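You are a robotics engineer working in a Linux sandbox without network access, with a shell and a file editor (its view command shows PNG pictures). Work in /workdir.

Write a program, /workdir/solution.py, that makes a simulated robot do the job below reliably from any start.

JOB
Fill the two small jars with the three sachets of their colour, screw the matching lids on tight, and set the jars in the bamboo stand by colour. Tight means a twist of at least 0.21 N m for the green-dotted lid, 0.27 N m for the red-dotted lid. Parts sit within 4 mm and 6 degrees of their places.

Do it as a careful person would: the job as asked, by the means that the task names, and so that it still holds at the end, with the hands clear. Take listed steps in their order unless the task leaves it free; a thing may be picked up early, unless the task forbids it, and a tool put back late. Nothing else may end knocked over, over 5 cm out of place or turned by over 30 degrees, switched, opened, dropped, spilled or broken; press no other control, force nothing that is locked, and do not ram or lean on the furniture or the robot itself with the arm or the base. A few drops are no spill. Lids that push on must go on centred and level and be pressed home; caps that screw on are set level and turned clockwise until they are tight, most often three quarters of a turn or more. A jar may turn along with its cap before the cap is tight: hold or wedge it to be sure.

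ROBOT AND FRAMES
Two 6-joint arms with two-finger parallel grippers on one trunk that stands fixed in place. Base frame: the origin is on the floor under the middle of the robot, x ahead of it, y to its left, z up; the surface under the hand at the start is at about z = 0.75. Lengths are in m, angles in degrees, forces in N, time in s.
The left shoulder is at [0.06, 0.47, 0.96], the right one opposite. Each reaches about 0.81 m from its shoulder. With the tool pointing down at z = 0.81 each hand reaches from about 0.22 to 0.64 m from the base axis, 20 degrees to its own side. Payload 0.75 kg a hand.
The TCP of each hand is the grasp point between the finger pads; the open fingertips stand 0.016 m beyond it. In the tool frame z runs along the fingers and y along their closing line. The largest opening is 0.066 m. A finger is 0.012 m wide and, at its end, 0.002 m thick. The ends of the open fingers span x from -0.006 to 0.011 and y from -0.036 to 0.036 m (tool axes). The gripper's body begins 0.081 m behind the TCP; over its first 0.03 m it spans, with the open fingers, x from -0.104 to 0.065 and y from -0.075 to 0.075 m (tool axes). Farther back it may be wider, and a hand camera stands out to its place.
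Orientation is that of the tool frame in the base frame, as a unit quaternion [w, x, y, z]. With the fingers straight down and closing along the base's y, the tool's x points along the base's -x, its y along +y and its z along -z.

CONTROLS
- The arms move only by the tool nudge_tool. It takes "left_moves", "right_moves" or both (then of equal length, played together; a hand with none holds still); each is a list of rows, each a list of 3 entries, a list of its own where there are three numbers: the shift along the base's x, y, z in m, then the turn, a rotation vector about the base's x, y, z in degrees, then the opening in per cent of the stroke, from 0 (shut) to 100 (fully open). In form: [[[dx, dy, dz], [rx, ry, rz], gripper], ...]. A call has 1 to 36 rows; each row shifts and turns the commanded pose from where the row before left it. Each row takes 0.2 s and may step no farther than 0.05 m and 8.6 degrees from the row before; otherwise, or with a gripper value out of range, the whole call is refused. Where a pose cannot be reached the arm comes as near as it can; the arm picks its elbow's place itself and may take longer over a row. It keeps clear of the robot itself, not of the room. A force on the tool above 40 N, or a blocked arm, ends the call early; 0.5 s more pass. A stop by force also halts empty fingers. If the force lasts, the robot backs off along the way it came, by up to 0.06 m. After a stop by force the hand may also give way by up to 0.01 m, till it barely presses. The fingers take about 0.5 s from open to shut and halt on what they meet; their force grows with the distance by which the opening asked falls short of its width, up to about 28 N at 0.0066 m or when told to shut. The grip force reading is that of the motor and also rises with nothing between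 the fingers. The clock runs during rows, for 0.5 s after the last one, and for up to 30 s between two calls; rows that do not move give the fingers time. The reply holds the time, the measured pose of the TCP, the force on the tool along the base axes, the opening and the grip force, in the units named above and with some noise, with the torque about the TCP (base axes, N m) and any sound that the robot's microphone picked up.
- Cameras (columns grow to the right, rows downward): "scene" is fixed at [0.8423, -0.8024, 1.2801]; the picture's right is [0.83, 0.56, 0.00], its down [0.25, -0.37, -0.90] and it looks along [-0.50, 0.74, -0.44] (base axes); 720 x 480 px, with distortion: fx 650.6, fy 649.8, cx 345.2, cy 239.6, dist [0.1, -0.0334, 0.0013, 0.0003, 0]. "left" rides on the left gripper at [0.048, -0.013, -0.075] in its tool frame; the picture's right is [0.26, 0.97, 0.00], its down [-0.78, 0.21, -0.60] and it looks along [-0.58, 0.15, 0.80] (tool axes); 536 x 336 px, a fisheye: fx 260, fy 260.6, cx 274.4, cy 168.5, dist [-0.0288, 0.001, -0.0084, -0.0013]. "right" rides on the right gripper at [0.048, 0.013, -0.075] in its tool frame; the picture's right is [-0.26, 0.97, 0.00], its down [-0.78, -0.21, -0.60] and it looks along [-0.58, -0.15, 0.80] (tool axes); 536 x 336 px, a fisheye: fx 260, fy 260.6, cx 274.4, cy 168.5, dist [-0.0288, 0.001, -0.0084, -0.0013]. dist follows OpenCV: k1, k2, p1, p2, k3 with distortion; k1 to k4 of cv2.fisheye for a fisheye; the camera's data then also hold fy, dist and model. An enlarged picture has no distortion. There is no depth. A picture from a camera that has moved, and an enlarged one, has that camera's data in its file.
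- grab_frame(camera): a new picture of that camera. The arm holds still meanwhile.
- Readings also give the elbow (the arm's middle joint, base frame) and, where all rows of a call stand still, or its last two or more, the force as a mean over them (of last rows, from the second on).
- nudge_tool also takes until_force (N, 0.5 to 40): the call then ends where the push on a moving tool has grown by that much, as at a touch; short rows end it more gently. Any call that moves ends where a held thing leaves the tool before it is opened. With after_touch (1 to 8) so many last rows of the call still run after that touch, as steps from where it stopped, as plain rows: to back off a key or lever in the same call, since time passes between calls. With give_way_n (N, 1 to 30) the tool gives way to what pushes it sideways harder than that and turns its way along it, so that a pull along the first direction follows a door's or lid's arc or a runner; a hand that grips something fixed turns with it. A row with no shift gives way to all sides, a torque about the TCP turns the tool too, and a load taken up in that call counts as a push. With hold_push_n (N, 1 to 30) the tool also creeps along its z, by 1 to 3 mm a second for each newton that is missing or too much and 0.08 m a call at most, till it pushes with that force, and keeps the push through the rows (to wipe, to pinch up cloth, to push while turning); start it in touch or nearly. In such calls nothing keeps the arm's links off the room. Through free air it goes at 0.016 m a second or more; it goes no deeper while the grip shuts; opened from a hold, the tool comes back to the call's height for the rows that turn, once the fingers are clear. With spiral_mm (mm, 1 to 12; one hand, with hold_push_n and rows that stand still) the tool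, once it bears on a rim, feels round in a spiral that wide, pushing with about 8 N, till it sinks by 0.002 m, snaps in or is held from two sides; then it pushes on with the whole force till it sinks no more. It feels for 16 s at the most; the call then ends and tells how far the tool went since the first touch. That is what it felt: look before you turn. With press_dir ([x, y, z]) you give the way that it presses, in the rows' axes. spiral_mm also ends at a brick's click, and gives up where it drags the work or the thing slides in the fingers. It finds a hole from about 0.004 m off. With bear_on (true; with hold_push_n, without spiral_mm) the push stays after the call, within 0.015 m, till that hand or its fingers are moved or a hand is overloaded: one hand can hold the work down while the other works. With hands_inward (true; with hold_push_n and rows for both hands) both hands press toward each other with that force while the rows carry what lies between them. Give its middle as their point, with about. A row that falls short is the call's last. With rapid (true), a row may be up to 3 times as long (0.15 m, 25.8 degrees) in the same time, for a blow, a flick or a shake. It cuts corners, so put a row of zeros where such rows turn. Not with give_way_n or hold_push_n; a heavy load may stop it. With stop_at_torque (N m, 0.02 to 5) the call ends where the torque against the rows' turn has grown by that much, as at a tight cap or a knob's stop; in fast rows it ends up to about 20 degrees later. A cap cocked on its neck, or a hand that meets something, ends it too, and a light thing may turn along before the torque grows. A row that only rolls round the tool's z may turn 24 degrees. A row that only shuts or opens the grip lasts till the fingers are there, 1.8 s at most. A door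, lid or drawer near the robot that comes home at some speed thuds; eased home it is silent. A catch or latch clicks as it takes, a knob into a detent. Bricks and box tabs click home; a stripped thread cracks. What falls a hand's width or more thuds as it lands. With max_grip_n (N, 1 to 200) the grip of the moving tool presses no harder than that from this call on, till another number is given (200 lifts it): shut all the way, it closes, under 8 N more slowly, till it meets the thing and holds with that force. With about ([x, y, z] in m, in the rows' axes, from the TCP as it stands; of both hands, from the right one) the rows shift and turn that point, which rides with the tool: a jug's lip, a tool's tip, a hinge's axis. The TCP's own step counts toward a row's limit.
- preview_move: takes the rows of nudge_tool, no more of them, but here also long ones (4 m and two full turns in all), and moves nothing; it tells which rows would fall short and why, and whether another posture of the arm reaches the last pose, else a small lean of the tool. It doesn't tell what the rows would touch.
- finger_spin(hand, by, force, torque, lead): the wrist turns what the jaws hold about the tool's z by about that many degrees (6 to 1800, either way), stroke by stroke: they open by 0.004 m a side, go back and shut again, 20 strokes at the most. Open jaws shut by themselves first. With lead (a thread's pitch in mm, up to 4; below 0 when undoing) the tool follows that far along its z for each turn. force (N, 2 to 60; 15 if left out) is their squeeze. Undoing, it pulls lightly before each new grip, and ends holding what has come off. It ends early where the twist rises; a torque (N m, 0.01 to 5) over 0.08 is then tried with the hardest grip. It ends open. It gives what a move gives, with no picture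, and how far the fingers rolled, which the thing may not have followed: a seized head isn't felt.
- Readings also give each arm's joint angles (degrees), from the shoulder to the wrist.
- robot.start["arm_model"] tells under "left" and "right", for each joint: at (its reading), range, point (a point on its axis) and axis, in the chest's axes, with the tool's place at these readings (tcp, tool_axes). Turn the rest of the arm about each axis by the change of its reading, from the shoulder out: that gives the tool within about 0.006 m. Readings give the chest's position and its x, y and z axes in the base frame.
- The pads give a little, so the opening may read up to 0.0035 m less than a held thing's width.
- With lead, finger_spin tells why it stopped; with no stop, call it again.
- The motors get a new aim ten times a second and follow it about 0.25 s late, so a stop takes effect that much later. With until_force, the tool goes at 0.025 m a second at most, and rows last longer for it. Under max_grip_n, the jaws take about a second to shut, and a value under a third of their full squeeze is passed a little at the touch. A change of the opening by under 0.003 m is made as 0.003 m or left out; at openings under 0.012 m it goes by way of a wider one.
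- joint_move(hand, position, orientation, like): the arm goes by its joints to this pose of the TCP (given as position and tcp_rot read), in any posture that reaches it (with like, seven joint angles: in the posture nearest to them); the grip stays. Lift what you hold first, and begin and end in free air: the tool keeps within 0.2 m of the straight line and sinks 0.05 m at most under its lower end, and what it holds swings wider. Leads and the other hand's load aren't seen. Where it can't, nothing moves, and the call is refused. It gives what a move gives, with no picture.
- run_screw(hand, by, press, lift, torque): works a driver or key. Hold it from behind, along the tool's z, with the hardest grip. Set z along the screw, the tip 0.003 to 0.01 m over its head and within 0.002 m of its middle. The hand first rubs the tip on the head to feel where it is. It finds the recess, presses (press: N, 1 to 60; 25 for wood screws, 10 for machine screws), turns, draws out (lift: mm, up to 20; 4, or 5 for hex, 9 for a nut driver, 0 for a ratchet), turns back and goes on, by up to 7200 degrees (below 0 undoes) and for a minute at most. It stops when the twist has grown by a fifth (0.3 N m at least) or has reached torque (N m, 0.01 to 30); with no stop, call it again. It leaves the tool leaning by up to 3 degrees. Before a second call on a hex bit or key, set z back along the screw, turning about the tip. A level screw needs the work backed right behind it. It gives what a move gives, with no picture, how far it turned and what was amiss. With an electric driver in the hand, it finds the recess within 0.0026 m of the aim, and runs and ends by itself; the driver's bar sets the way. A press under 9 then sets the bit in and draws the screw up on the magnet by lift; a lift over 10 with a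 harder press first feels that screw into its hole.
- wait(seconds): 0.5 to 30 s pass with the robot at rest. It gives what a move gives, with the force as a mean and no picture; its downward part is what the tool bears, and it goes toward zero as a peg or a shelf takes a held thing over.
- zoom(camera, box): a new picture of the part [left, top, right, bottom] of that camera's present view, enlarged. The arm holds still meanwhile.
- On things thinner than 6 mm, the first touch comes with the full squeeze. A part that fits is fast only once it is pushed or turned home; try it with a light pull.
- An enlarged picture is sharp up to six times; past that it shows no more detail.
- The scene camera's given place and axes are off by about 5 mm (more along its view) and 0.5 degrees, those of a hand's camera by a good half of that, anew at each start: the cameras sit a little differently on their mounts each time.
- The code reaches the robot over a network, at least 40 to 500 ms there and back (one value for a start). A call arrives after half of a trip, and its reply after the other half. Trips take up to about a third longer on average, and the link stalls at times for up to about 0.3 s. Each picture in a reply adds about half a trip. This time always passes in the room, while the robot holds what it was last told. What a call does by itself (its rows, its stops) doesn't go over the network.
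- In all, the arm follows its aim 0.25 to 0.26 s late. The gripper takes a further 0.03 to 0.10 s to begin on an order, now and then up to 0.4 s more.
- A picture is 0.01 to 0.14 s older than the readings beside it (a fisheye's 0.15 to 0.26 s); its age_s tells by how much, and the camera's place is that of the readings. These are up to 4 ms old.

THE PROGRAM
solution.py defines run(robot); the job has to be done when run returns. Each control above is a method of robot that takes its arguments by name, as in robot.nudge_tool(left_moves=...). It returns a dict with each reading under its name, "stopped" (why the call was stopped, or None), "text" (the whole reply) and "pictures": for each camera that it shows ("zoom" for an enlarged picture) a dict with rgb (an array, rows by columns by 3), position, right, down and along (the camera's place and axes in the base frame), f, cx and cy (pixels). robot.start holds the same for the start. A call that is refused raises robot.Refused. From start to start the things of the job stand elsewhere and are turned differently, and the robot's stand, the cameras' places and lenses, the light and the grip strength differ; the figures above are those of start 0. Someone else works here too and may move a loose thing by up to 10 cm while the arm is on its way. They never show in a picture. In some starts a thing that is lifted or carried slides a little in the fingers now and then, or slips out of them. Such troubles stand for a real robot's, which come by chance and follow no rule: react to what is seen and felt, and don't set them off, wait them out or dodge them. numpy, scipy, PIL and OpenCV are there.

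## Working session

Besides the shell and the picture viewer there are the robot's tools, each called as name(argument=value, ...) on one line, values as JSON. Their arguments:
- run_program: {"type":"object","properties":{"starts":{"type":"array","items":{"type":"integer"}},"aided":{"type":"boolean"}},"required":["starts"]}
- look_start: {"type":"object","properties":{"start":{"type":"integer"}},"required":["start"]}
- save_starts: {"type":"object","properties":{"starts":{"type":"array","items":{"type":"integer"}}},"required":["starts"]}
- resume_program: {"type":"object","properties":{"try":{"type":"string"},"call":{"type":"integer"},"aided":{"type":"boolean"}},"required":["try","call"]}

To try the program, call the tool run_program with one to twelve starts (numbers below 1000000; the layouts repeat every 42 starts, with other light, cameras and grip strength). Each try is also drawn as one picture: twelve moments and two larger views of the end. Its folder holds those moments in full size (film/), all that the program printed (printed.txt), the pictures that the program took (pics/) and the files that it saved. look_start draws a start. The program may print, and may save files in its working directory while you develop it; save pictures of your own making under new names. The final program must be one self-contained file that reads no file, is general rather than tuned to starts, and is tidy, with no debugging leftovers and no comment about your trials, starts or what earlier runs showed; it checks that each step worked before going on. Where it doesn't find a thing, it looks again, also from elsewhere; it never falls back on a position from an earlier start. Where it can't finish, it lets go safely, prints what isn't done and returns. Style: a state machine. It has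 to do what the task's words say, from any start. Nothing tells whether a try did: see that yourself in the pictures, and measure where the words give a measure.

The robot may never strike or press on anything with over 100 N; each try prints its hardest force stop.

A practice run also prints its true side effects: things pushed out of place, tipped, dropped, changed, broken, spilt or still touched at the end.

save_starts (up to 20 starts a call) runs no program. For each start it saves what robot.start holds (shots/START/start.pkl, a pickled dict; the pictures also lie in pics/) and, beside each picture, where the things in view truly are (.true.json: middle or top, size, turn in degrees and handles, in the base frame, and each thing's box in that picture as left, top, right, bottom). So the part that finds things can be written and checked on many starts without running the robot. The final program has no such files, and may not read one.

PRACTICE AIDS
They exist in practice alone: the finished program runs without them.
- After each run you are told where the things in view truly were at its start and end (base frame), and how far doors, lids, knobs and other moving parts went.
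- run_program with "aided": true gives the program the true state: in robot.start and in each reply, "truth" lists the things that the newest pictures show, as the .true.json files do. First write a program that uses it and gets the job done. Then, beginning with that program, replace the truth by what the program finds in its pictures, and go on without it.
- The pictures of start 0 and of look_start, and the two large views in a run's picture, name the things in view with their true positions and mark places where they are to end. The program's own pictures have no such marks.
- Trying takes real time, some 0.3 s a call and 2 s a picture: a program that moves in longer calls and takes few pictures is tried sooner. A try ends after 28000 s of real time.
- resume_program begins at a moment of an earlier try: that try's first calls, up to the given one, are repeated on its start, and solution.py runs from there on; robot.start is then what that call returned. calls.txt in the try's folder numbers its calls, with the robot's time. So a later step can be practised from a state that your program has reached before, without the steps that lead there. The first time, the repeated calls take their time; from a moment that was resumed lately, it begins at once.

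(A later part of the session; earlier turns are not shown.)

```bash
cd /workdir && cat src/00_base.py src/10_picture.py src/20_arm.py
```

```text
"""Fill two jars with tea sachets, screw their lids on tight and set them in the bamboo stand.

The right hand carries the jars and turns the lids. The left hand brings the sachets and steadies each
jar while its lid is turned. The things are found with the hand cameras, and the same sightings correct
the arms' readings. Lengths are in metres, angles in radians and poses are 4 x 4 matrices.
"""
import functools
import heapq
import itertools

import cv2
import numpy as np
from scipy.spatial import ConvexHull

DEG = np.pi / 180
MM = 0.001
X, Y, Z = np.eye(3)
COLOURS = ("green", "red")
TABLE = 0.75
STROKE = 0.066


class Trouble(Exception):
    """A step did not work out."""


def require(condition, complaint):
    if not condition:
        raise Trouble(complaint)


# ---------------------------------------------------------------- geometry

def length(v):
    return np.linalg.norm(v, axis=-1)


def unit(v):
    return v / np.maximum(length(v), 1e-12)[..., None]


def rot(vector):
    return cv2.Rodrigues(np.asarray(vector, float))[0]


def rotvec(matrix):
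    skew = np.array([matrix[2, 1] - matrix[1, 2], matrix[0, 2] - matrix[2, 0], matrix[1, 0] - matrix[0, 1]]) / 2
    angle = np.arctan2(length(skew), (np.trace(matrix) - 1) / 2)
    return unit(skew) * angle if angle < 3 else cv2.Rodrigues(np.ascontiguousarray(matrix))[0].ravel()


def frame(position=(0, 0, 0), axes=np.eye(3)):
    pose = np.eye(4)
    pose[:3, :3], pose[:3, 3] = axes, position
    return pose


def turn(vector):
    return frame(axes=rot(vector))


def twist(six):
    return frame(six[:3], rot(six[3:]))


def inverse(pose):
    return frame(-pose[:3, :3].T @ pose[:3, 3], pose[:3, :3].T)


def apply(pose, points):
    return np.asarray(points) @ pose[:3, :3].T + pose[:3, 3]


def shifted(pose, shift):
    return frame(pose[:3, 3] + shift, pose[:3, :3])


def difference(to, start):
    """Shift and turn, along the base axes, that lead from one pose to another."""
    return np.r_[to[:3, 3] - start[:3, 3], rotvec(to[:3, :3] @ start[:3, :3].T)]


def stepped(pose, step):
    return frame(pose[:3, 3] + step[:3], rot(step[3:]) @ pose[:3, :3])


def adjoint(pose):
    """The matrix that carries a small shift and turn out of the frame at this pose."""
    matrix = np.kron(np.eye(2), pose[:3, :3])
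    matrix[:3, 3:] = np.cross(pose[:3, 3], pose[:3, :3].T).T
    return matrix


def eased(count):
    """Shares of a way, in steps that are shorter at both ends."""
    shares = np.arange(1, count + 1) / count
    return shares - 0.4 * np.sin(2 * np.pi * shares) / (2 * np.pi)


def wrap(angle, period=2 * np.pi):
    return (angle + period / 2) % period - period / 2


def heading(vector):
    return np.arctan2(vector[1], vector[0])


def level(angle):
    return np.array([np.cos(angle), np.sin(angle), 0])


def tilt(pose):
    return np.arccos(np.clip(pose[2, 2], -1, 1))


def apart(pose, other):
    """The distance between two poses as seen from above."""
    return length(pose[:2, 3] - other[:2, 3])


def on_table(xy, yaw=0.0):
    return frame((xy[0], xy[1], TABLE), rot(Z * yaw))


def tool_axes(yaw, pitch=0.0):
    """Fingers down and the camera facing yaw, then swung up that way by pitch."""
    return rot(Z * yaw) @ rot(-Y * pitch) @ np.diag([-1.0, 1, -1])


def backed(tool, distance=0.045):
    return tool @ frame(-Z * distance)


def ring(count):
    angles = (np.arange(count) + 0.5) * 2 * np.pi / count
    return np.stack([np.cos(angles), np.sin(angles), np.zeros(count)], 1)


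def grid(*lines):
    return np.array(list(itertools.product(*lines)), float)


def box(low, high):
    return grid(*zip(low, high))


def block(size, at=np.zeros(3)):
    return box((-0.5, -0.5, 0), (0.5, 0.5, 1)) * size + at


def cylinder(radius, height):
    return np.concatenate([ring(16) * radius * 1.02 + Z * z for z in (0, height)])


class Body:
    """A shape made of convex parts, each given by its corners. With a pose it makes a solid."""

    def __init__(self, *parts):
        self.planes, points = [], []
        for corners in parts:
            hull = ConvexHull(corners)
            self.planes.append(np.unique(hull.equations.round(5), axis=0))
            for face in hull.simplices:
                for a, b in itertools.combinations(corners[np.sort(face)], 2):
                    points.append(np.linspace(a, b, min(int(length(a - b) / 0.02), 12) + 2))
        self.points = np.unique(np.concatenate(points).round(4), axis=0)
        self.middle = (self.points.min(0) + self.points.max(0)) / 2
        self.radius = length(self.points - self.middle).max()

    def distance(self, points):
        return np.min([(points @ planes[:, :3].T + planes[:, 3]).max(-1) for planes in self.planes], axis=0)

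    def hides(self, eye, points):
        """Which of the points lie behind it as seen from the eye. What is right by the eye is its own mount."""
        hidden, nearest = np.zeros(len(points), bool), 0.025 / length(points - eye)
        for planes in self.planes:
            rates = (points - eye) @ planes[:, :3].T + 1e-12
            shares = -(planes[:, :3] @ eye + planes[:, 3]) / rates
            enter, leave = np.where(rates < 0, shares, -9).max(1), np.where(rates > 0, shares, 9).min(1)
            hidden |= (nearest < enter) & (enter < np.minimum(leave, 0.99))
        return hidden


def gap(solid, other, enough=0.05):
    """The distance between two solids, roughly so beyond enough."""
    (body, pose), (other_body, other_pose) = solid, other
    relative = inverse(other_pose) @ pose
    rough = other_body.distance(apply(relative, body.middle)) - body.radius
    if rough > enough:
        return rough
    return min(other_body.distance(apply(relative, body.points)).min(),
               body.distance(apply(inverse(relative), other_body.points)).min())


# ---------------------------------------------------------------- choosing among options

UNFIT = 1000.0


def crowding(margin):
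    """The cost of a margin: none from 25 mm up, and prohibitive under 2 mm."""
    return max(0.025 / margin - 1, 0.0) if margin > 2 * MM else UNFIT


def cheapest(options, costs):
    """The option with the least sum of costs, and that sum. costs(option) yields them one by one."""
    queue = [(0.0, number, costs(option), option) for number, option in enumerate(options)]
    while queue and queue[0][0] < UNFIT:
        total, number, rest, option = heapq.heappop(queue)
        cost = next(rest, None)
        if cost is None:
            return option, total
        heapq.heappush(queue, (total + cost, number, rest, option))
    return None, UNFIT


# ---------------------------------------------------------------- pictures

class Picture:
    """An image with its lens and with the camera's pose in the base frame."""

    def __init__(self, data):
        self.rgb = np.asarray(data["rgb"], np.float32)
        self.size = np.array(self.rgb.shape[1::-1])
        self.focal = np.array([data["f"], data.get("fy", data["f"])])
        self.centre = np.array([data["cx"], data["cy"]])
        self.fisheye = data["dist"] if data.get("model") == "fisheye" else None
        u, _, v = np.linalg.svd(np.array([data["right"], data["down"], data["along"]], float).T)
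        self.pose = frame(data["position"], u @ v)
        self.joints = None
        self._maps = {}

    @property
    def eye(self):
        return self.pose[:3, 3]

    def _radius(self, angle):
        """How far from the picture's centre a ray at this angle falls, in focal lengths."""
        if self.fisheye is None:
            return np.tan(angle)
        return angle * np.polyval([*self.fisheye[::-1], 1], angle ** 2)

    def pixels(self, points):
        local = (np.asarray(points) - self.eye) @ self.pose[:3, :3]
        aside = length(local[..., :2]) + 1e-12
        radius = self._radius(np.minimum(np.arctan2(aside, local[..., 2]), 1.4))
        return local[..., :2] * (radius / aside)[..., None] * self.focal + self.centre

    def on_plane(self, pixel, height):
        """Where the ray through a pixel meets the level plane at this height above the table."""
        aside = (pixel - self.centre) / self.focal
        angles = np.linspace(0, 1.4, 300)
        angle = np.interp(length(aside), self._radius(angles), angles)
        ray = self.pose[:3, :3] @ np.r_[unit(aside) * np.sin(angle), np.cos(angle)]
        return self.eye + ray * (TABLE + height - self.eye[2]) / min(ray[2], -0.02)

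    def contains(self, pixels, margin=4):
        return np.all((pixels >= margin) & (pixels <= self.size - 1 - margin), axis=-1)

    def map(self, kind):
        """How much each pixel looks like a kind of surface, from 0 to 1."""
        if kind not in self._maps:
            red, green, blue = np.moveaxis(np.log(cv2.GaussianBlur(self.rgb, (0, 0), 0.9) + 10), -1, 0)
            if kind == "red":
                value = (red - green - np.maximum(green - blue, 0) - 0.1) / 0.5
            elif kind == "green":
                value = (np.minimum(green - red, green - blue) - 0.03) / 0.3
            elif kind == "brown":
                table = (green - blue > 0.1) & (np.abs(red - green - 0.12) < 0.1) & (np.log(120) < red) & (red < np.log(255))
                hue = red - green - 0.35 * (green - blue)
                value = (hue - np.median(np.append(hue[table], 0)) - 0.03) / 0.08
            elif kind == "vivid":
                value = np.maximum(np.ptp([red, green, blue], axis=0) / 0.3 - 1, (np.maximum(red, green) - np.log(220)) / 0.15)
            else:
                value = (np.log(105) - np.maximum(red, np.maximum(green, blue))) / 0.5
            self._maps[kind] = np.clip(value, 0, 1).astype(np.float32)
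        return self._maps[kind]

    def sample(self, kind, pixels):
        image = self.rgb if kind == "rgb" else self.map(kind)
        flat = np.asarray(pixels, np.float32).reshape(-1, 2)
        values = cv2.remap(image, np.resize(flat, (-(-len(flat) // 512), 512, 2)), None, cv2.INTER_LINEAR)
        return values.reshape((-1,) + image.shape[2:])[:len(flat)].reshape(np.shape(pixels)[:-1] + image.shape[2:])

    def patches(self, kind, height, least=25):
        """Where the larger patches of a kind of surface lie, if they are at this height and near the robot."""
        _, _, stats, middles = cv2.connectedComponentsWithStats((self.map(kind) > 0.5).astype(np.uint8))
        points = [self.on_plane(middle, height) for middle in middles[1:][stats[1:, cv2.CC_STAT_AREA] >= least]]
        return [point for point in points if 0.15 < point[0] < 0.85 and abs(point[1]) < 0.8]

    def edges(self, kind, pixels, normals, reach):
        """Where a surface ends along each normal, to a fraction of a pixel, and whether it plainly does."""
        steps = np.arange(-reach - 3, reach + 4.0)
        p = self.sample(kind, pixels[:, None] + normals[:, None] * steps[:, None])
        drop = p[:, :-6] + p[:, 1:-5] + p[:, 2:-4] - p[:, 4:-2] - p[:, 5:-1] - p[:, 6:]
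        best = (drop * (1 - 0.3 * (steps[3:-3] / reach) ** 2)).argmax(1)
        found = pixels + normals * steps[3:-3][best, None]
        colours = self.sample("rgb", found[:, None] + normals[:, None] * np.linspace(-4, 4, 17)[:, None])
        near, far = colours[:, :3].mean(1), colours[:, -3:].mean(1)
        share = np.einsum("ijk,ik->ij", colours - far[:, None], near - far) / (length(near - far)[:, None] ** 2 + 1)
        found += normals * (np.clip(share, 0, 1).sum(1) * 0.5 - 4.25)[:, None]
        return found, (drop.max(1) > 0.75) & self.contains(found)

    def match(self, thing, pose, reach, plane=(X, Y)):
        """Slide a thing's outline in a plane round a pose. Gives the best score, up to 1, and its pose."""
        step = max(MM, reach / 10)
        line = np.arange(-reach, reach + step / 2, step)
        shifts = (grid(line, line) @ np.array(plane))[:, None]
        scores = [np.zeros((len(shifts), 1))]
        for kind, points, outward in thing.outline(apply(inverse(pose), self.eye)):
            if len(points):
                inside, outside = (self.sample(kind, self.pixels(apply(pose, (points + outward * off)[::2]) + shifts))
                                   for off in (-1.2 * step, 1.2 * step))
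                scores.append(inside - outside)
        scores = np.concatenate(scores, 1).mean(1)
        return scores.max(), shifted(pose, shifts[scores.argmax(), 0])


class Sighting:
    """A thing's pose fitted to its edges in one picture. cover is the share of them that fit."""

    def __init__(self, picture, thing, pose, in_view, reaches=(10, 5, 3)):
        self.picture, self.pose, self.cover = picture, pose, 0.0
        prior = 1 / np.where(thing.unseen, 1e-4, [0.01, 0.01, 0.01, 0.05, 0.05, 0.1]) ** 2
        for reach in reaches:
            points, found, normals, total = self._edges(thing, in_view, reach)
            if len(points) < 14:
                self.cover = 0.0
                return
            start = self.pose

            def misses(step):
                return np.sum((picture.pixels(apply(start @ twist(step), points)) - found) * normals, 1)

            step, scale = np.zeros(6), max(reach / 5, 0.4 * thing.roughness)
            for looseness in (4, 3, 2, 1, 1, 1, 1):
                miss = misses(step)
                slopes = np.stack([(misses(step + d) - miss) / 1e-5 for d in np.eye(6) * 1e-5], 1)
                weights = 1 / (scale ** 2 + (miss / looseness) ** 2)
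                self.information = slopes.T @ (slopes * weights[:, None]) + np.diag(prior)
                drift = difference(inverse(pose) @ start @ twist(step), frame())
                step -= np.linalg.solve(self.information, slopes.T @ (miss * weights) + prior * drift)
            self.pose = start @ twist(step)
            self.cover = np.sum(np.abs(misses(step)) < thing.roughness) / total

    def _edges(self, thing, in_view, reach):
        picture, rows, total = self.picture, [np.zeros((0, 7))], 0
        for kind, points, outward in thing.outline(apply(inverse(self.pose), picture.eye)):
            if len(points) < 3:
                continue
            pixels = picture.pixels(apply(self.pose, points))
            away = picture.pixels(apply(self.pose, points + outward * MM)) - pixels
            ahead, behind = np.roll(pixels, -1, 0) - pixels, pixels - np.roll(pixels, 1, 0)
            lengths = length([ahead, behind])
            along = np.where((lengths[0] < lengths[1])[:, None], ahead, behind)
            along = np.where((lengths.max(0) < 1.3 * lengths.min(0))[:, None], ahead + behind, along)
            normals = unit(along[:, ::-1] * [1, -1])
            normals *= np.sign(np.sum(normals * away, 1))[:, None]
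            found, plain = picture.edges(kind, pixels, normals, reach)
            visible = in_view(apply(self.pose, points))
            rows.append(np.concatenate([points, found, normals], 1)[plain & visible])
            total += visible.sum()
        rows = np.concatenate(rows)
        return rows[:, :3], rows[:, 3:5], rows[:, 5:], total


# ---------------------------------------------------------------- arms

@functools.lru_cache(maxsize=None)
def hand_body(opening_mm):
    """Fingers, rail, cameras, motor and wrist, in the tool's frame."""
    half = opening_mm / 2
    finger = np.concatenate([grid((-2, 8), (half, half + 2), [17]), grid((-22, 28), (half + 4, half + 22), (-40, -68))])
    parts = (finger, finger * (1, -1, 1), box((-30, -75, -95), (35, 75, -68)), box((35, -30, -92), (65, 30, -72)),
             box((-110, -24, -135), (17, 24, -92)), box((-35, -35, -230), (35, 35, -95)))
    return Body(*(part * MM for part in parts))


class Arm:
    """One arm with its camera. Its poses are true ones: the readings, corrected by its calibration."""

    LOW = np.array([-172, -101, 4, -172, -102, -172]) * DEG
    HIGH = np.array([172, 68, 175, 172, 123, 172]) * DEG
    LEAST_STEP = np.array([0.05, 0.05, 0.07, 0.15, 0.12, 0.25]) * DEG
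    FOREARM = Body(box((-0.02, -0.04, -0.04), (0.3, 0.04, 0.04)))
    holder = None

    def __init__(self, robot, side, pair):
        self.robot, self.side, self.pair = robot, side, pair
        model = robot.start["arm_model"][side]
        points, chest = np.array(model["point"]), np.array(robot.start["chest position"])
        self.shoulder = chest + points[1]
        self.upper, self.fore, self.hand = length(np.diff([*points[1::2], model["tcp"]], axis=0))
        self.crank = np.arccos((points[3] - points[1])[2] / self.upper) - model["at"][1] * DEG
        self.signs = np.array([1, 1, 1, 1, 1, 1] if side == "right" else [-1, 1, 1, -1, 1, -1])
        self.lens = Picture(robot.start["pictures"][side])
        self.mount = inverse(frame(chest + model["tcp"], np.array(model["tool_axes"]).T)) @ self.lens.pose
        self.errors, self.slots = np.zeros(12), None
        self.grip = 100.0
        self.lag = np.zeros((6, 2))
        self.lag_doubt = np.array([np.diag([0, slack * DEG]) ** 2 for slack in (0.05, 0.2, 0.1, 0.05, 0.08, 0.05)])
        self._read(robot.start)
        self._restart(self._lead(self.joints, 0))

    # -- kinematics

    def links(self, q):
        """The poses of the forearm and of the tool at these joint angles."""
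        waist = rot(Z * q[0])
        elbow = self.shoulder + waist @ rot(Y * (q[1] + self.crank)) @ Z * self.upper
        forearm = waist @ rot(Y * (q[1] + q[2] - np.pi / 2))
        hand = forearm @ rot(X * q[3]) @ rot(Y * q[4]) @ rot(X * q[5])
        tcp = elbow + forearm[:, 0] * self.fore + hand[:, 0] * self.hand
        return frame(elbow, forearm), frame(tcp, hand @ rot(Y * np.pi / 2))

    def forward(self, q):
        return self.links(q)[1]

    def solve(self, tool, near=None):
        """The joint angles for a tool pose, stretched toward it if it is too far."""
        to_wrist = tool[:3, 3] - tool[:3, 2] * self.hand - self.shoulder
        span, upper, fore = length(to_wrist), self.upper, self.fore
        lift = np.arccos(np.clip((upper ** 2 + span ** 2 - fore ** 2) / (2 * upper * span), -1, 1))
        bend = np.arccos(np.clip((span ** 2 - upper ** 2 - fore ** 2) / (2 * upper * fore), -1, 1))
        q = np.zeros(6)
        q[:3] = heading(to_wrist), np.arctan2(length(to_wrist[:2]), to_wrist[2]) - lift - self.crank, bend + self.crank
        m = (rot(Z * q[0]) @ rot(Y * (q[1] + q[2] - np.pi / 2))).T @ tool[:3, :3] @ rot(-Y * np.pi / 2)
        q[3:] = np.arctan2(m[1, 0], -m[2, 0]), np.arccos(np.clip(m[0, 0], -1, 1)), np.arctan2(m[0, 1], m[0, 2])
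        if np.abs(wrap(q - (0 if near is None else near)))[[3, 5]] @ (2, 1) > 1.5 * np.pi:
            q[3:] = wrap(q[3] + np.pi), -q[4], wrap(q[5] + np.pi)
        return q if near is None else near + wrap(q - near)

    def tool_at(self, q):
        return self.forward(q + self.errors[:6])

    def camera_at(self, q):
        return self.tool_at(q) @ self.mount @ twist(self.errors[6:])

    def joints_for(self, tool, near=None):
        return self.solve(tool, near) - self.errors[:6]

    def bearing(self, point):
        return heading(point - self.shoulder)

    def strain(self, q):
        """The cost of coming near the arm's full stretch or a joint's limit."""
        stretch = (self.upper + self.fore) * (1 - np.cos((q[2] - self.crank) / 2))
        return crowding(stretch) + crowding(0.3 * min((q - self.LOW).min(), (self.HIGH - q).min()))

    def wobble(self, tool):
        """The cost of working where the arm follows small moves badly: stretched out or with an awkward wrist."""
        q = self.joints_for(tool)
        return ((max(0, 72 * DEG - q[2] + self.crank) / (12 * DEG)) ** 2 + min(8, crowding(0.07 * abs(q[4])))
                + min(3, max(0, abs(q[3]) / (8 * DEG) - 9)))

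    def solids(self, q, opening=None):
        forearm, tool = self.links(q + self.errors[:6])
        return [(hand_body(round((self.opening if opening is None else opening) / MM)), tool), (self.FOREARM, forearm)]

    # -- readings

    @property
    def pose(self):
        return self.tool_at(self.joints)

    @property
    def opening(self):
        return self.reading[self.side + "_opening"]

    @property
    def torque(self):
        return np.array(self.reading[self.side + "_wrist_torque"])

    def _read(self, reply):
        self.reading = reply
        w, *v = reply[self.side + "_tcp_rot"]
        tool = frame(reply[self.side + "_position"], rot(unit(np.array(v)) * 2 * np.arctan2(length(v), w)))
        angles = np.delete(reply[self.side + "_joint angles"], 2) * DEG * self.signs
        self.joints = self.solve(tool, angles) if abs(angles[4]) > 10 * DEG and angles[2] > 25 * DEG else angles

    # -- motion

    def _lead(self, q, ways):
        """How far the command must lead each joint: against its weight, and against friction on its way."""
        upper, fore, hand = np.sin(q[1] + self.crank), np.sin(q[1] + q[2]), np.sin(q[1] + q[2] + q[4])
        sag = np.array([0, 1.04 * upper + 0.71 * fore + 0.4 * hand, 0.05 * fore + 0.32 * hand, 0, 0.24 * hand, 0])
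        slack = np.array([0.16, 0.86 + 0.45 * upper, 0.4 + 0.11 * upper, 0.08, 0.22, 0.15])
        return (ways * slack - sag) * DEG + self.lag[:, 0] + ways * self.lag[:, 1]

    def _learn_lag(self, moved, ways, misses):
        """Correct the lead of each joint that was to move by how far it has missed its goal."""
        self.lag_doubt[:, 0, 0] += (0.04 * DEG) ** 2 + (0.003 * length(moved)) ** 2
        for j in np.flatnonzero(ways):
            h = np.array([1, ways[j]])
            gain = self.lag_doubt[j] @ h / (h @ self.lag_doubt[j] @ h + (0.12 * DEG) ** 2)
            self.lag[j] += gain * np.clip(misses[j], -DEG, DEG)
            self.lag_doubt[j] -= np.outer(gain, h @ self.lag_doubt[j])

    def _restart(self, lead):
        """At the start and after a stop the command begins anew from about where the tool is."""
        self.lag[:, 0] = 0
        self.lag_doubt[:, 0, 0] += (0.3 * DEG) ** 2
        self.command = self.forward(self.joints + lead)

    def send(self, poses, **options):
        """Command poses as they are."""
        rows = []
        for pose in poses:
            step = difference(pose, self.command)
            count = int(max(length(step[:3]) / 0.049, length(step[3:]) / (8.4 * DEG))) + 1
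            shift, spin = np.round(step[:3] / count, 4), np.round(step[3:] / count / DEG, 1)
            rows += [[shift.tolist(), spin.tolist(), self.grip]] * count
            self.command = stepped(self.command, np.r_[shift, spin * DEG] * count)
        for first in range(0, len(rows), 36):
            reply = self.robot.nudge_tool(**{self.side + "_moves": rows[first:first + 36]}, **options)
            for arm in self.pair:
                arm._read(reply)
            short = [name for name in reply if "out of reach" in name]
            if reply["stopped"] or short:
                self._restart(0 if reply["stopped"] else self._lead(self.joints, 0))
                raise Trouble(f"the {self.side} arm was stopped: {reply['stopped'] or reply[short[0]]}")

    def at_rest(self, q):
        """The command that just bears the arm's weight, so that it doesn't creep on."""
        return self.forward(q + self._lead(q, 0))

    def follow(self, path, touching=False):
        """Lead the arm through a list of joint angles, one a row, making up for the joints' lag."""
        before = q = self.joints
        ways, poses = np.zeros(6), []
        for goal in path + path[-1:] * 2:
            moving = np.abs(goal - q) > self.LEAST_STEP
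            ways, q = np.where(moving, np.sign(goal - q), ways), np.where(moving, goal, q)
            poses.append(self.forward(q + self._lead(q, ways)))
        self.send(poses + [self.at_rest(q)])
        if not touching:
            self._learn_lag(q - before, ways, q - self.joints)

    def line(self, q, goal, speed=0.15):
        """Joint angles, one a row, that take the tool straight to a pose."""
        start, path = self.tool_at(q), [q]
        step = difference(goal, start)
        for share in eased(int(1.4 * max(length(step[:3]) / (0.2 * speed), length(step[3:]) / (7 * DEG))) + 1):
            ahead = self.joints_for(stepped(start, step * share), path[-1])
            path += list(np.linspace(path[-1], ahead, int(np.abs(ahead - path[-1]).max() / (10 * DEG)) + 2)[1:])
        return path[1:]

    def arc(self, q, goal):
        """Joint angles, one a row, that take the tool to a pose by turning all joints evenly."""
        change = self.joints_for(goal) - q
        count = int(np.abs(change * [2, 2, 1.5, 1, 1, 0.8]).max() / (5 * DEG)) + 1
        return [q + change * share for share in eased(count)]

    def roll_to(self, angle):
        """Joint angles, one a row, that turn the last joint alone."""
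        change = np.eye(6)[5] * (angle - self.joints[5])
        return [self.joints + change * share for share in eased(int(abs(change[5]) / (6 * DEG)) + 1)]

    def move(self, *goals, speed=0.06, touching=False):
        path = [self.joints]
        for goal in goals:
            path += self.line(path[-1], goal, speed)
        self.follow(path[1:], touching)

    def miss(self, goal):
        step = difference(goal, self.pose)
        return max(length(step[:3]), 0.1 * length(step[3:]))

    def settle(self, goal, within=MM, speed=0.06):
        """Go straight to a pose through free air and trim till it is met that nearly."""
        if self.miss(goal) > 4 * MM:
            self.move(goal, speed=speed)
        for _ in range(8):
            if self.miss(goal) < within:
                return
            self.follow([self.joints + 0.9 * (self.joints_for(goal, self.joints) - self.joints)])
        require(self.miss(goal) < within + 2 * MM, f"the {self.side} hand doesn't get to its aim")

    def dip(self, entry, depth):
        """Go down through a pose by the shoulder alone, since the other joints would stray as they set off."""
        goal = self.joints_for(entry, self.joints)
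        shoulder = np.eye(6)[1]
        per_metre = shoulder / length(entry[:2, 3] - self.shoulder[:2])
        self.settle(self.tool_at(goal - per_metre * 0.008), 2 * MM)
        for within in np.linspace(0.3, 0.9, 13) * MM:
            errors = (goal - self.joints) * (1 - shoulder)
            if apart(self.tool_at(goal - errors), entry) < within:
                break
            self.follow([self.joints + 0.9 * errors])
        way = (goal - self.joints) * shoulder + per_metre * depth
        self.follow([self.joints + way * share for share in eased(6)], touching=True)

    def set_grip(self, width, force=200):
        self.grip = float(np.clip(100 * width / STROKE, 0, 100))
        self.send([self.command] * 3, max_grip_n=force)

    # -- camera

    def _picture(self, data):
        picture = Picture(data)
        self.joints = picture.joints = self.solve(picture.pose @ inverse(self.mount), self.joints)
        picture.pose = self.camera_at(self.joints)
        return picture

    def look(self):
        return self._picture(self.robot.grab_frame(camera=self.side)["pictures"][self.side])

    def zoom(self, points):
        """An enlarged picture of these points, as far as the camera has them in view."""
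        self.lens.pose = self.camera_at(self.joints)
        pixels = np.clip(self.lens.pixels(points), 0, self.lens.size)
        half = np.clip(np.ptp(pixels, axis=0).max() / 2 + 6, 40, 160)
        middle = np.clip((pixels.min(0) + pixels.max(0)) / 2, half, self.lens.size - half)
        corners = np.clip(np.r_[middle - half, middle + half], 0, np.tile(self.lens.size, 2))
        return self._picture(self.robot.zoom(camera=self.side, box=corners.tolist())["pictures"]["zoom"])
```

```bash
cd /workdir && cat src/30_things.py src/40_scene.py src/45_table.py
```

```text
# ---------------------------------------------------------------- things

class Thing:
    """Something whose pose is kept in the frame of its holder: a hand, another thing or (None) the room.

    Its own frame has the origin in the middle of its foot. outline(eye) lists, for an eye in that frame,
    (kind of surface, points on that surface's edge, directions that lead off the surface).
    guesses(picture) lists poses on the table where a picture may show it. roughness is how many pixels its
    edges stray from the outline, vagueness by how many degrees its lean is misread from the side and from
    above, and unseen marks the shifts and turns that its outline doesn't tell.
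    """

    body = width = None
    is_round, grip_force, eye_level = False, 200, 0.02
    least_cover, roughness, vagueness = 0.6, 1.2, (0, 0)

    def __init__(self, name, colour=None):
        self.name, self.colour = name, colour
        self.holder = self.anchor = self.errors = self.slots = self.taken_from = None
        self.is_missed = True

    @property
    def unseen(self):
        return 0, 0, 0, 0, 0, self.is_round

    @property
    def found(self):
        return all(link.anchor is not None for link in self.chain if isinstance(link, Thing))

    @property
    def held(self):
        """Its pose in its holder's frame."""
        return self.anchor @ twist(self.errors)

    @property
    def pose(self):
        return self.holder.pose @ self.held if self.holder else self.held

    @property
    def chain(self):
        """Itself, its holder, that one's holder and so on."""
        links = [self]
        while links[-1].holder:
            links.append(links[-1].holder)
        return links

    def at(self, height):
        return apply(self.pose, Z * height)

    def misreading(self, eye):
        """The covariance of the errors in lean and distance that its fitted outline has as a whole."""
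        ray, lever = eye - Z * self.eye_level, adjoint(frame(Z * self.eye_level))[:, 3:5]
        slide = np.r_[ray * 0.6, 0, 0, 0]
        lean = np.interp(unit(ray)[2] ** 2, (0, 1), self.vagueness) * DEG
        return lean ** 2 * (lever @ lever.T + np.outer(slide, slide))


def box_rim(size, eye):
    """Points and outward directions on the silhouette of a flat box that is seen from above."""
    points, outward, half = [], [], np.array(size) / 2
    for out, along, count in ((X, Y, 24), (Y, X, 40), (-X, Y, 24), (-Y, X, 40)):
        middle = out * half + Z * (0 if (eye - out * half) @ out > 0 else size[2])
        points.append(middle + np.outer(np.linspace(-0.92, 0.92, count), along * half))
        outward.append(np.tile(out, (count, 1)))
    return np.concatenate(points), np.concatenate(outward)


class Lid(Thing):
    RADIUS, HEIGHT, DOT_RADIUS, DOT_HEIGHT = 0.030, 0.016, 0.015, 0.0155
    TIGHT = {"green": 0.21, "red": 0.27}
    body, width = Body(cylinder(RADIUS, HEIGHT)), 2 * RADIUS
    is_round, vagueness = True, (0.1, 0.1)

    def outline(self, eye):
        return [(self.colour, ring(72) * self.DOT_RADIUS + Z * self.DOT_HEIGHT, ring(72))]

    def guesses(self, picture):
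        return [on_table(point) for point in picture.patches(self.colour, self.DOT_HEIGHT)]


class Jar(Thing):
    RADIUS, HEIGHT, BAND = 0.0291, 0.134, (0.0627, 0.0907)
    LID_SET, LID_HOME = 0.126, 0.1215
    body, width = Body(cylinder(RADIUS, HEIGHT)), 2 * RADIUS
    is_round, least_cover, vagueness, eye_level = True, 0.4, (0.2, 1.2), np.mean(BAND)

    def outline(self, eye):
        """The near half of its coloured band. From low down the far half shows behind the lower edge."""
        (low, high), facing = self.BAND, heading(eye)
        half = np.arccos(min(1, self.RADIUS / max(length(eye[:2]), 1e-6)))
        arc = np.array([level(facing + angle) for angle in np.linspace(-0.9, 0.9, 40) * half]) * self.RADIUS
        rims = [(high, Z)] + [(low, -Z)] * bool(eye[2] > low + 4 * MM)
        points, outward = [arc + Z * height for height, _ in rims], [np.tile(way, (40, 1)) for _, way in rims]
        for side in (level(facing - half), level(facing + half)):
            points.append(side * self.RADIUS + np.outer(np.linspace(low + 3 * MM, high - 3 * MM, 12), Z))
            outward.append(np.tile(side, (12, 1)))
        return [(self.colour, np.concatenate(points), np.concatenate(outward))]

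    def guesses(self, picture):
        points = picture.patches(self.colour, np.mean(self.BAND), 60)
        return [on_table(point + level(heading(point - picture.eye)) * 0.015) for point in points]


class Stand(Thing):
    SIZE, WELLS = (0.176, 0.084, 0.024), {"green": X * -0.047, "red": X * 0.047}
    FELT, LIP = (0.0259, 0.0062), (0.0318, 0.0242)
    body, least_cover, vagueness = Body(block(SIZE)), 0.52, (0.25, 0.25)

    def well(self, colour):
        return self.pose @ frame(self.WELLS[colour] + Z * self.FELT[1])

    def outline(self, eye):
        """In each well the edge of the felt and the part of the lip that hides it."""
        parts = []
        for colour, centre in self.WELLS.items():
            points, outward = [], []
            for (radius, height), (other_radius, other_height) in ((self.FELT, self.LIP), (self.LIP, self.FELT)):
                edge = centre + ring(60) * radius + Z * height
                crossing = eye + (edge - eye) * (other_height - eye[2]) / (height - eye[2])
                seen = length((crossing - centre)[:, :2]) < other_radius - MM
                points.append(edge[seen])
                outward.append(ring(60)[seen])
            parts.append((colour, np.concatenate(points), np.concatenate(outward)))
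        return parts

    def guesses(self, picture):
        pairs = itertools.product(*(picture.patches(colour, 0.015) for colour in COLOURS))
        return [on_table((green + red) / 2, heading(red - green)) for green, red in pairs
                if 0.075 < length(red - green) < 0.115]


class Rack(Thing):
    PLATE, POCKET = (0.172, 0.084, 0.006), (0.048, 0.018, 0.05)
    PLACES = grid((-0.056, 0, 0.056), (-0.022, 0.022), [0])
    body, vagueness = Body(block(PLATE), block((0.16, 0.062, POCKET[2]))), (0.4, 0.4)

    def outline(self, eye):
        """The rim of its plate, as far as the pockets leave it in view."""
        points, outward = box_rim(self.PLATE, eye)
        seen = ~Rack.pockets().hides(eye, points + outward * MM)
        return [("brown", points[seen], outward[seen])]

    @staticmethod
    @functools.lru_cache(maxsize=None)
    def pockets():
        return Body(*(block(np.add(Rack.POCKET, 3 * MM), place) for place in Rack.PLACES))

    def guesses(self, picture):
        return [on_table(point, yaw) for point in picture.patches("brown", 0.025, 600)
                for yaw in np.arange(-np.pi, 0, 7.5 * DEG)]


class Sachet(Thing):
    SIZE = (0.036, 0.007, 0.120)
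    body, width, grip_force = Body(block(SIZE)), SIZE[1], 8
    least_cover, roughness, unseen = 0.55, 3.0, (0, 1, 0, 1, 0, 1)

    def outline(self, eye):
        """Its long edges below the fingers, and the line where its glossy print begins above the grey seam."""
        heights = np.linspace(0.015, 0.085, 20)
        edge = np.outer(np.interp(heights, (0.015, 0.033), (0.0172, 0.0164)), X) + np.outer(heights, Z)
        foot = np.outer(np.linspace(-0.014, 0.014, 20), X) + Z * 0.0127
        return [(self.colour, np.concatenate([edge, edge * (-1, 1, 1)]), np.repeat([X, -X], 20, axis=0)),
                ("vivid", foot, np.tile(-Z, (20, 1)))]


class Fingertips(Thing):
    EDGES = np.array([[(7.8, 1.75, 16.8), (11.1, 8.65, 0.8), (1, 0, 0.3)],
                      [(-2.0, 0, 16.6), (7.8, 0, 16.8), (0, 0, 1)],
                      [(-2.0, 0, 16.6), (-7.6, 1.55, 0.6), (-1, 0, 0)]])

    def outline(self, eye):
        shares = np.linspace(0.15, 0.85, 12)[:, None]
        return [("dark", ((start + (end - start) * shares) * MM + Y * self.holder.opening / 2) * mirror,
                 np.tile(off, (12, 1))) for mirror in ((1, 1, 1), (1, -1, 1)) for start, end, off in self.EDGES]


# ---------------------------------------------------------------- what is known

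class Scene:
    """The things' poses and the errors of the arms' readings, estimated together by a Kalman filter."""

    ARM_SPREAD = np.r_[np.array([1, 0.7, 0.7, 2, 2, 2]) * DEG, 3 * MM, 3 * MM, 4.5 * MM, [0.3 * DEG] * 3]
    VIEW_NOISE = np.r_[[0.4 * MM] * 3, [0.08 * DEG] * 3]
    STANDING = np.r_[0.03, 0.03, 0.3 * MM, 0.05 * DEG, 0.05 * DEG, 0.2]
    GRIPPED = np.r_[2 * MM, 0.3 * MM, 2 * MM, 0.7 * DEG, 3 * DEG, 0.7 * DEG]
    ON_NECK = np.r_[1.5 * MM, 1.5 * MM, 4 * MM, 5 * DEG, 5 * DEG, 0]
    FIXED = np.zeros(6)
    BENCH = (Body(box((-0.2, -0.8, 0.5), (0.183, 0.8, 0.848))), frame())

    def __init__(self, robot):
        self.arms = []
        self.arms += [Arm(robot, side, self.arms) for side in ("left", "right")]
        self.jars = {colour: Jar(colour + " jar", colour) for colour in COLOURS}
        self.lids = {colour: Lid(colour + "-dotted lid", colour) for colour in COLOURS}
        self.stand, self.rack = Stand("stand"), Rack("rack")
        self.sachets = [Sachet("sachet") for _ in Rack.PLACES]
        self.fingertips = {arm: Fingertips("fingertips") for arm in self.arms}
        self.loose = [self.stand, *self.lids.values(), *self.jars.values(), self.rack]
        self.things = self.loose + self.sachets
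        members = self.arms + self.things + list(self.fingertips.values())
        ends = np.cumsum([12 if member in self.arms else 6 for member in members])
        self.state, self.doubt = np.zeros(ends[-1]), np.zeros((ends[-1], ends[-1]))
        for member, first, end in zip(members, np.r_[0, ends], ends):
            member.slots, member.errors = np.arange(first, end), self.state[first:end]
        for arm, tips in self.fingertips.items():
            self.put(tips, arm, frame(), self.FIXED)
        for sachet in self.sachets:
            self.put_in_pocket(sachet)
        self.postures, self.surprises = {arm: arm.joints for arm in self.arms}, 0

    # -- bookkeeping

    def mistrust(self, arm):
        self.doubt[arm.slots, arm.slots] += self.ARM_SPREAD ** 2

    def put(self, thing, holder, held, spread):
        """Forget where a thing has been seen and expect it at a pose in a holder's frame."""
        thing.holder, thing.anchor, thing.errors[:] = holder, held, 0
        self.doubt[thing.slots] = self.doubt[:, thing.slots] = 0
        self.loosen(thing, spread)

    def loosen(self, thing, spread):
        """Allow for a thing's having shifted. In a hand the spread is one about the TCP."""
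        lever = adjoint(inverse(thing.anchor)) if thing.holder in self.arms else np.eye(6)
        self.doubt[np.ix_(thing.slots, thing.slots)] += lever * spread ** 2 @ lever.T

    def put_down(self, thing, pose):
        self.put(thing, None, on_table(pose[:2, 3], heading(pose[:3, 0])), self.STANDING)

    def put_in_pocket(self, sachet):
        self.put(sachet, self.rack, frame(Rack.PLACES[self.sachets.index(sachet)] + Z * Rack.PLATE[2]), self.FIXED)

    def put_in_hand(self, thing, arm):
        """The thing's x is made the way the hand faces, as far as its shape allows."""
        held = inverse(arm.pose) @ thing.pose
        facing = heading(held[2, :3] - held[0, :3])
        held = held @ turn(Z * (facing if thing.is_round else facing - wrap(facing, np.pi)))
        is_on_jar = isinstance(thing.holder, Jar)
        self.put(thing, arm, shifted(held, -Y * held[1, 3]), self.GRIPPED)
        thing.taken_from = thing.taken_from if is_on_jar else thing.pose

    def held_by(self, holder):
        return [thing for thing in self.things if thing.holder is holder]

    def solids(self, *left_out):
        """All that is known to be in the room, but for some things or arms and whatever they hold."""
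        things = [thing for thing in self.things if thing.found and not set(thing.chain) & set(left_out)]
        solids = [(thing.body, thing.pose) for thing in things if not isinstance(thing.holder, Jar) or thing in self.loose]
        return [self.BENCH] + solids + [solid for arm in self.arms if arm not in left_out for solid in arm.solids(arm.joints)]

    # -- seeing

    def view(self, arm, picture, thing=None):
        """A test of which points a hand's picture shows, with nothing but the thing itself in the way."""
        pose = thing.pose if thing else None
        solids = [solid for solid in self.solids() if not np.array_equal(solid[1], pose)]
        blockers = [(body, inverse(pose)) for body, pose in solids + arm.solids(picture.joints)[:1]]

        def in_view(points):
            seen = picture.contains(picture.pixels(points))
            for body, back in blockers:
                seen &= ~body.hides(apply(back, picture.eye), apply(back, points))
            return seen
        return in_view

    def absorb(self, arm, thing, sighting):
        """Take in a sighting, unless it doesn't agree with what is known."""
        for each in self.arms:
            self.doubt[each.slots[:6], each.slots[:6]] += (0.08 * DEG) ** 2 * np.abs(each.joints - self.postures[each])
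            self.postures[each] = each.joints
        slots = np.unique(np.concatenate([link.slots for link in [arm] + thing.chain]))
        back, before = inverse(sighting.pose) @ sighting.picture.pose, self.state.copy()

        def miss(change):
            self.state[slots] = before[slots] + change
            return difference(back @ inverse(arm.camera_at(sighting.picture.joints)) @ thing.pose, frame())

        noise = np.linalg.inv(sighting.information) + adjoint(back) * self.VIEW_NOISE ** 2 @ adjoint(back).T
        noise += np.diag(thing.unseen) + thing.misreading(back[:3, 3])
        change = np.zeros_like(before)
        for _ in range(3):
            now = miss(change[slots])
            slopes = np.stack([(miss(change[slots] + d) - now) / 1e-6 for d in np.eye(len(slots)) * 1e-6], 1)
            surprise = slopes @ change[slots] - now
            weight = np.linalg.inv(slopes @ self.doubt[np.ix_(slots, slots)] @ slopes.T + noise)
            gain = self.doubt[:, slots] @ slopes.T @ weight
            change = gain @ surprise
        sighting.oddness = np.sqrt(surprise @ weight @ surprise)
        agrees = sighting.oddness < 7
        self.state[:] = before + change * agrees
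        self.doubt -= gain @ slopes @ self.doubt[slots] * agrees
        self.doubt = (self.doubt + self.doubt.T) / 2
        return agrees

    def shown(self, arm, thing):
        """The points of a thing's outline that a hand's camera should have in view, and their share."""
        arm.lens.pose, arm.lens.joints = arm.camera_at(arm.joints), arm.joints
        parts = thing.outline(apply(inverse(thing.pose), arm.lens.eye))
        points = apply(thing.pose, np.concatenate([part[1] for part in parts]))
        seen = self.view(arm, arm.lens, thing)(points)
        return points[seen], seen.mean()

    def fit(self, arm, picture, thing, reach):
        """The best fit of a thing that may have slid over the table, or slid and swivelled between the fingers."""
        in_view = self.view(arm, picture, thing)
        if thing.holder not in self.arms:
            _, pose = picture.match(thing, thing.pose, reach)
            return Sighting(picture, thing, picture.match(thing, pose, 5 * MM)[1], in_view)
        hand = thing.holder.pose
        matches = [picture.match(thing, hand @ turn(Y * swivel * 3 * reach) @ thing.held, reach, hand[:3, [0, 2]].T)
                   for swivel in range(-3, 4)]
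        sightings = [Sighting(picture, thing, pose, in_view, (30, 20, 10, 5, 3)) for _, pose in matches]
        return max(sightings, key=lambda sighting: sighting.cover)

    def sight(self, arm, thing, reach=0.008, extra_cover=0.0):
        """Measure a thing within reach of where it is expected. Tells whether it is there."""
        points, share = self.shown(arm, thing)
        if share < 0.25:
            return False
        picture = arm.zoom((points[:, None] + box([-reach / 2] * 3, [reach / 2] * 3)).reshape(-1, 3))
        sighting = self.fit(arm, picture, thing, reach)
        if sighting.cover < thing.least_cover + extra_cover:
            return False
        if not self.absorb(arm, thing, sighting):
            doubt, self.surprises = self.doubt.copy(), self.surprises + 1
            self.loosen(thing, self.GRIPPED * 6 if thing.holder in self.arms else self.STANDING)
            if not self.absorb(arm, thing, sighting):
                self.doubt = doubt
                return False
        thing.is_missed = False
        return True

    def track(self, arm, thing):
        """Measure a thing that may have shifted a little, on the table or in the fingers."""
        if thing.holder in self.arms:
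            self.loosen(thing, self.GRIPPED / 2)
        thing.is_missed = True
        return self.sight(arm, thing) or self.sight(arm, thing, 0.035)

    def sight_fingertips(self, arm):
        tips = self.fingertips[arm]
        picture = arm.zoom(apply(arm.pose, box((-0.015, -0.048, 0), (0.018, 0.048, 0.022))))
        sighting = Sighting(picture, tips, arm.pose, lambda points: picture.contains(picture.pixels(points)), (30, 10, 4))
        return sighting.cover > 0.7 and self.absorb(arm, tips, sighting)

    def discover(self, arm, picture, thing):
        """Search a wide picture for a thing that stands on the table, and measure it if it is there."""
        last_known = thing.found and thing.pose.copy()
        others = [other for other in self.loose if not other.is_missed and not other.holder]
        guesses = [pose for pose in thing.guesses(picture)
                   if all(other.body.distance(apply(inverse(other.pose), pose[:3, 3] + Z * 0.01)) > 0.01 for other in others)]
        matches = sorted((picture.match(thing, pose, 0.025) for pose in guesses), key=lambda match: -match[0])
        for score, pose in matches[:2]:
            if score > 0.3:
                self.put_down(thing, pose)
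                if self.sight(arm, thing, 0.012, 0.15):
                    return True
        thing.anchor = None
        if last_known is not False:
            self.put_down(thing, last_known)
        return False

    @staticmethod
    def colour_share(arm, colour, points):
        """The share of these points at which a hand's camera sees a colour."""
        picture = arm.zoom(points)
        return np.mean(picture.sample(colour, picture.pixels(points)) > 0.4)

    def colour_votes(self, arm, picture, sachet):
        """How much of a sachet's face shows each colour, and how much of that face is in view."""
        toward = unit(apply(inverse(sachet.pose), picture.eye) - Z * 0.08)[1]
        face = grid(np.linspace(-0.012, 0.012, 5), [np.sign(toward) * 3.5 * MM], np.linspace(0.06, 0.104, 12))
        points = apply(sachet.pose, face)
        pixels, seen = picture.pixels(points), self.view(arm, picture, sachet)(points)
        shares = [picture.sample(colour, pixels) > 0.4 for colour in COLOURS] + [seen]
        return np.mean(np.array(shares) & seen, 1) * abs(toward)


class TableMap:
    """Where the table is bare, and where low or tall clutter may stand.

    A place is free at some height if the cameras have seen the table top's colour through it.
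    """

    CELL, LOW_CLUTTER = 0.01, 0.08
    LINES = np.arange(0.1, 0.9, CELL), np.arange(-0.7, 0.7, CELL)

    def __init__(self, scene, views):
        cells, shape = grid(*self.LINES, [TABLE]), [len(line) for line in self.LINES]
        near = np.min([thing.body.distance(apply(inverse(thing.pose), cells + Z * MM)) for thing in scene.loose], 0)
        heights, votes = (0, 0.065, 0.11), np.zeros((3, len(cells)))
        for arm, picture in views:
            picture.pose = arm.camera_at(picture.joints)
            in_view, tints = scene.view(arm, picture), np.diff(np.log(picture.sample("rgb", picture.pixels(cells)) + 10))
            seen = in_view(cells) & (unit(picture.eye - cells)[:, 2] > 0.3)
            round_things = seen & (near > 0.015) & (near < 0.04)
            if round_things.sum() > 20:
                vote = seen * np.where(length(tints - np.median(tints[round_things], 0)) < 0.14, 3, -1)
                for layer, height in zip(votes, heights):
                    behind = picture.eye + (cells - picture.eye) / (1 - height / (picture.eye[2] - TABLE))
                    layer += self._at(vote.reshape(shape), behind)
        bare = cv2.medianBlur(((votes[0] > 0) | (near < 0.008)).astype(np.uint8).reshape(shape), 5)
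        table = cv2.fillConvexPoly(np.zeros_like(bare), cv2.convexHull(cv2.findNonZero(bare)), 1)
        disc = cv2.getStructuringElement(cv2.MORPH_ELLIPSE, (9, 9))
        low, tall = (cv2.morphologyEx((layer < 0).reshape(shape) & within, cv2.MORPH_OPEN, disc)
                     for layer, within in zip(votes[1:], (table, table & (1 - bare))))
        self.room, self.low, self.tall = self._depths(bare), self._depths(low), self._depths(tall)

    def _depths(self, mask):
        """How deep each cell lies in a region; below zero outside it."""
        inside, outside = (cv2.distanceTransform(part, cv2.DIST_L2, 5) for part in (mask, 1 - mask))
        return np.clip(np.where(mask, inside - 0.5, 0.5 - outside) * self.CELL, -1, 1)

    def _at(self, layer, points):
        return layer[tuple(np.clip(np.round((points[..., i] - line[0]) / self.CELL).astype(int), 0, len(line) - 1)
                           for i, line in enumerate(self.LINES))]

    def room_at(self, points):
        """How far bare table stretches round each point."""
        return self._at(self.room, points)

    def cost(self, solids):
        """The cost of coming near clutter. It is never prohibitive, since the map is on the safe side."""
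        points = np.concatenate([apply(pose, body.points) for body, pose in solids])
        low = np.minimum(self._at(self.low, points), TABLE + self.LOW_CLUTTER - points[:, 2])
        return max(0.0, max(low.max(), self._at(self.tall, points).max()) / 0.006 + 3) ** 2 / 2
```

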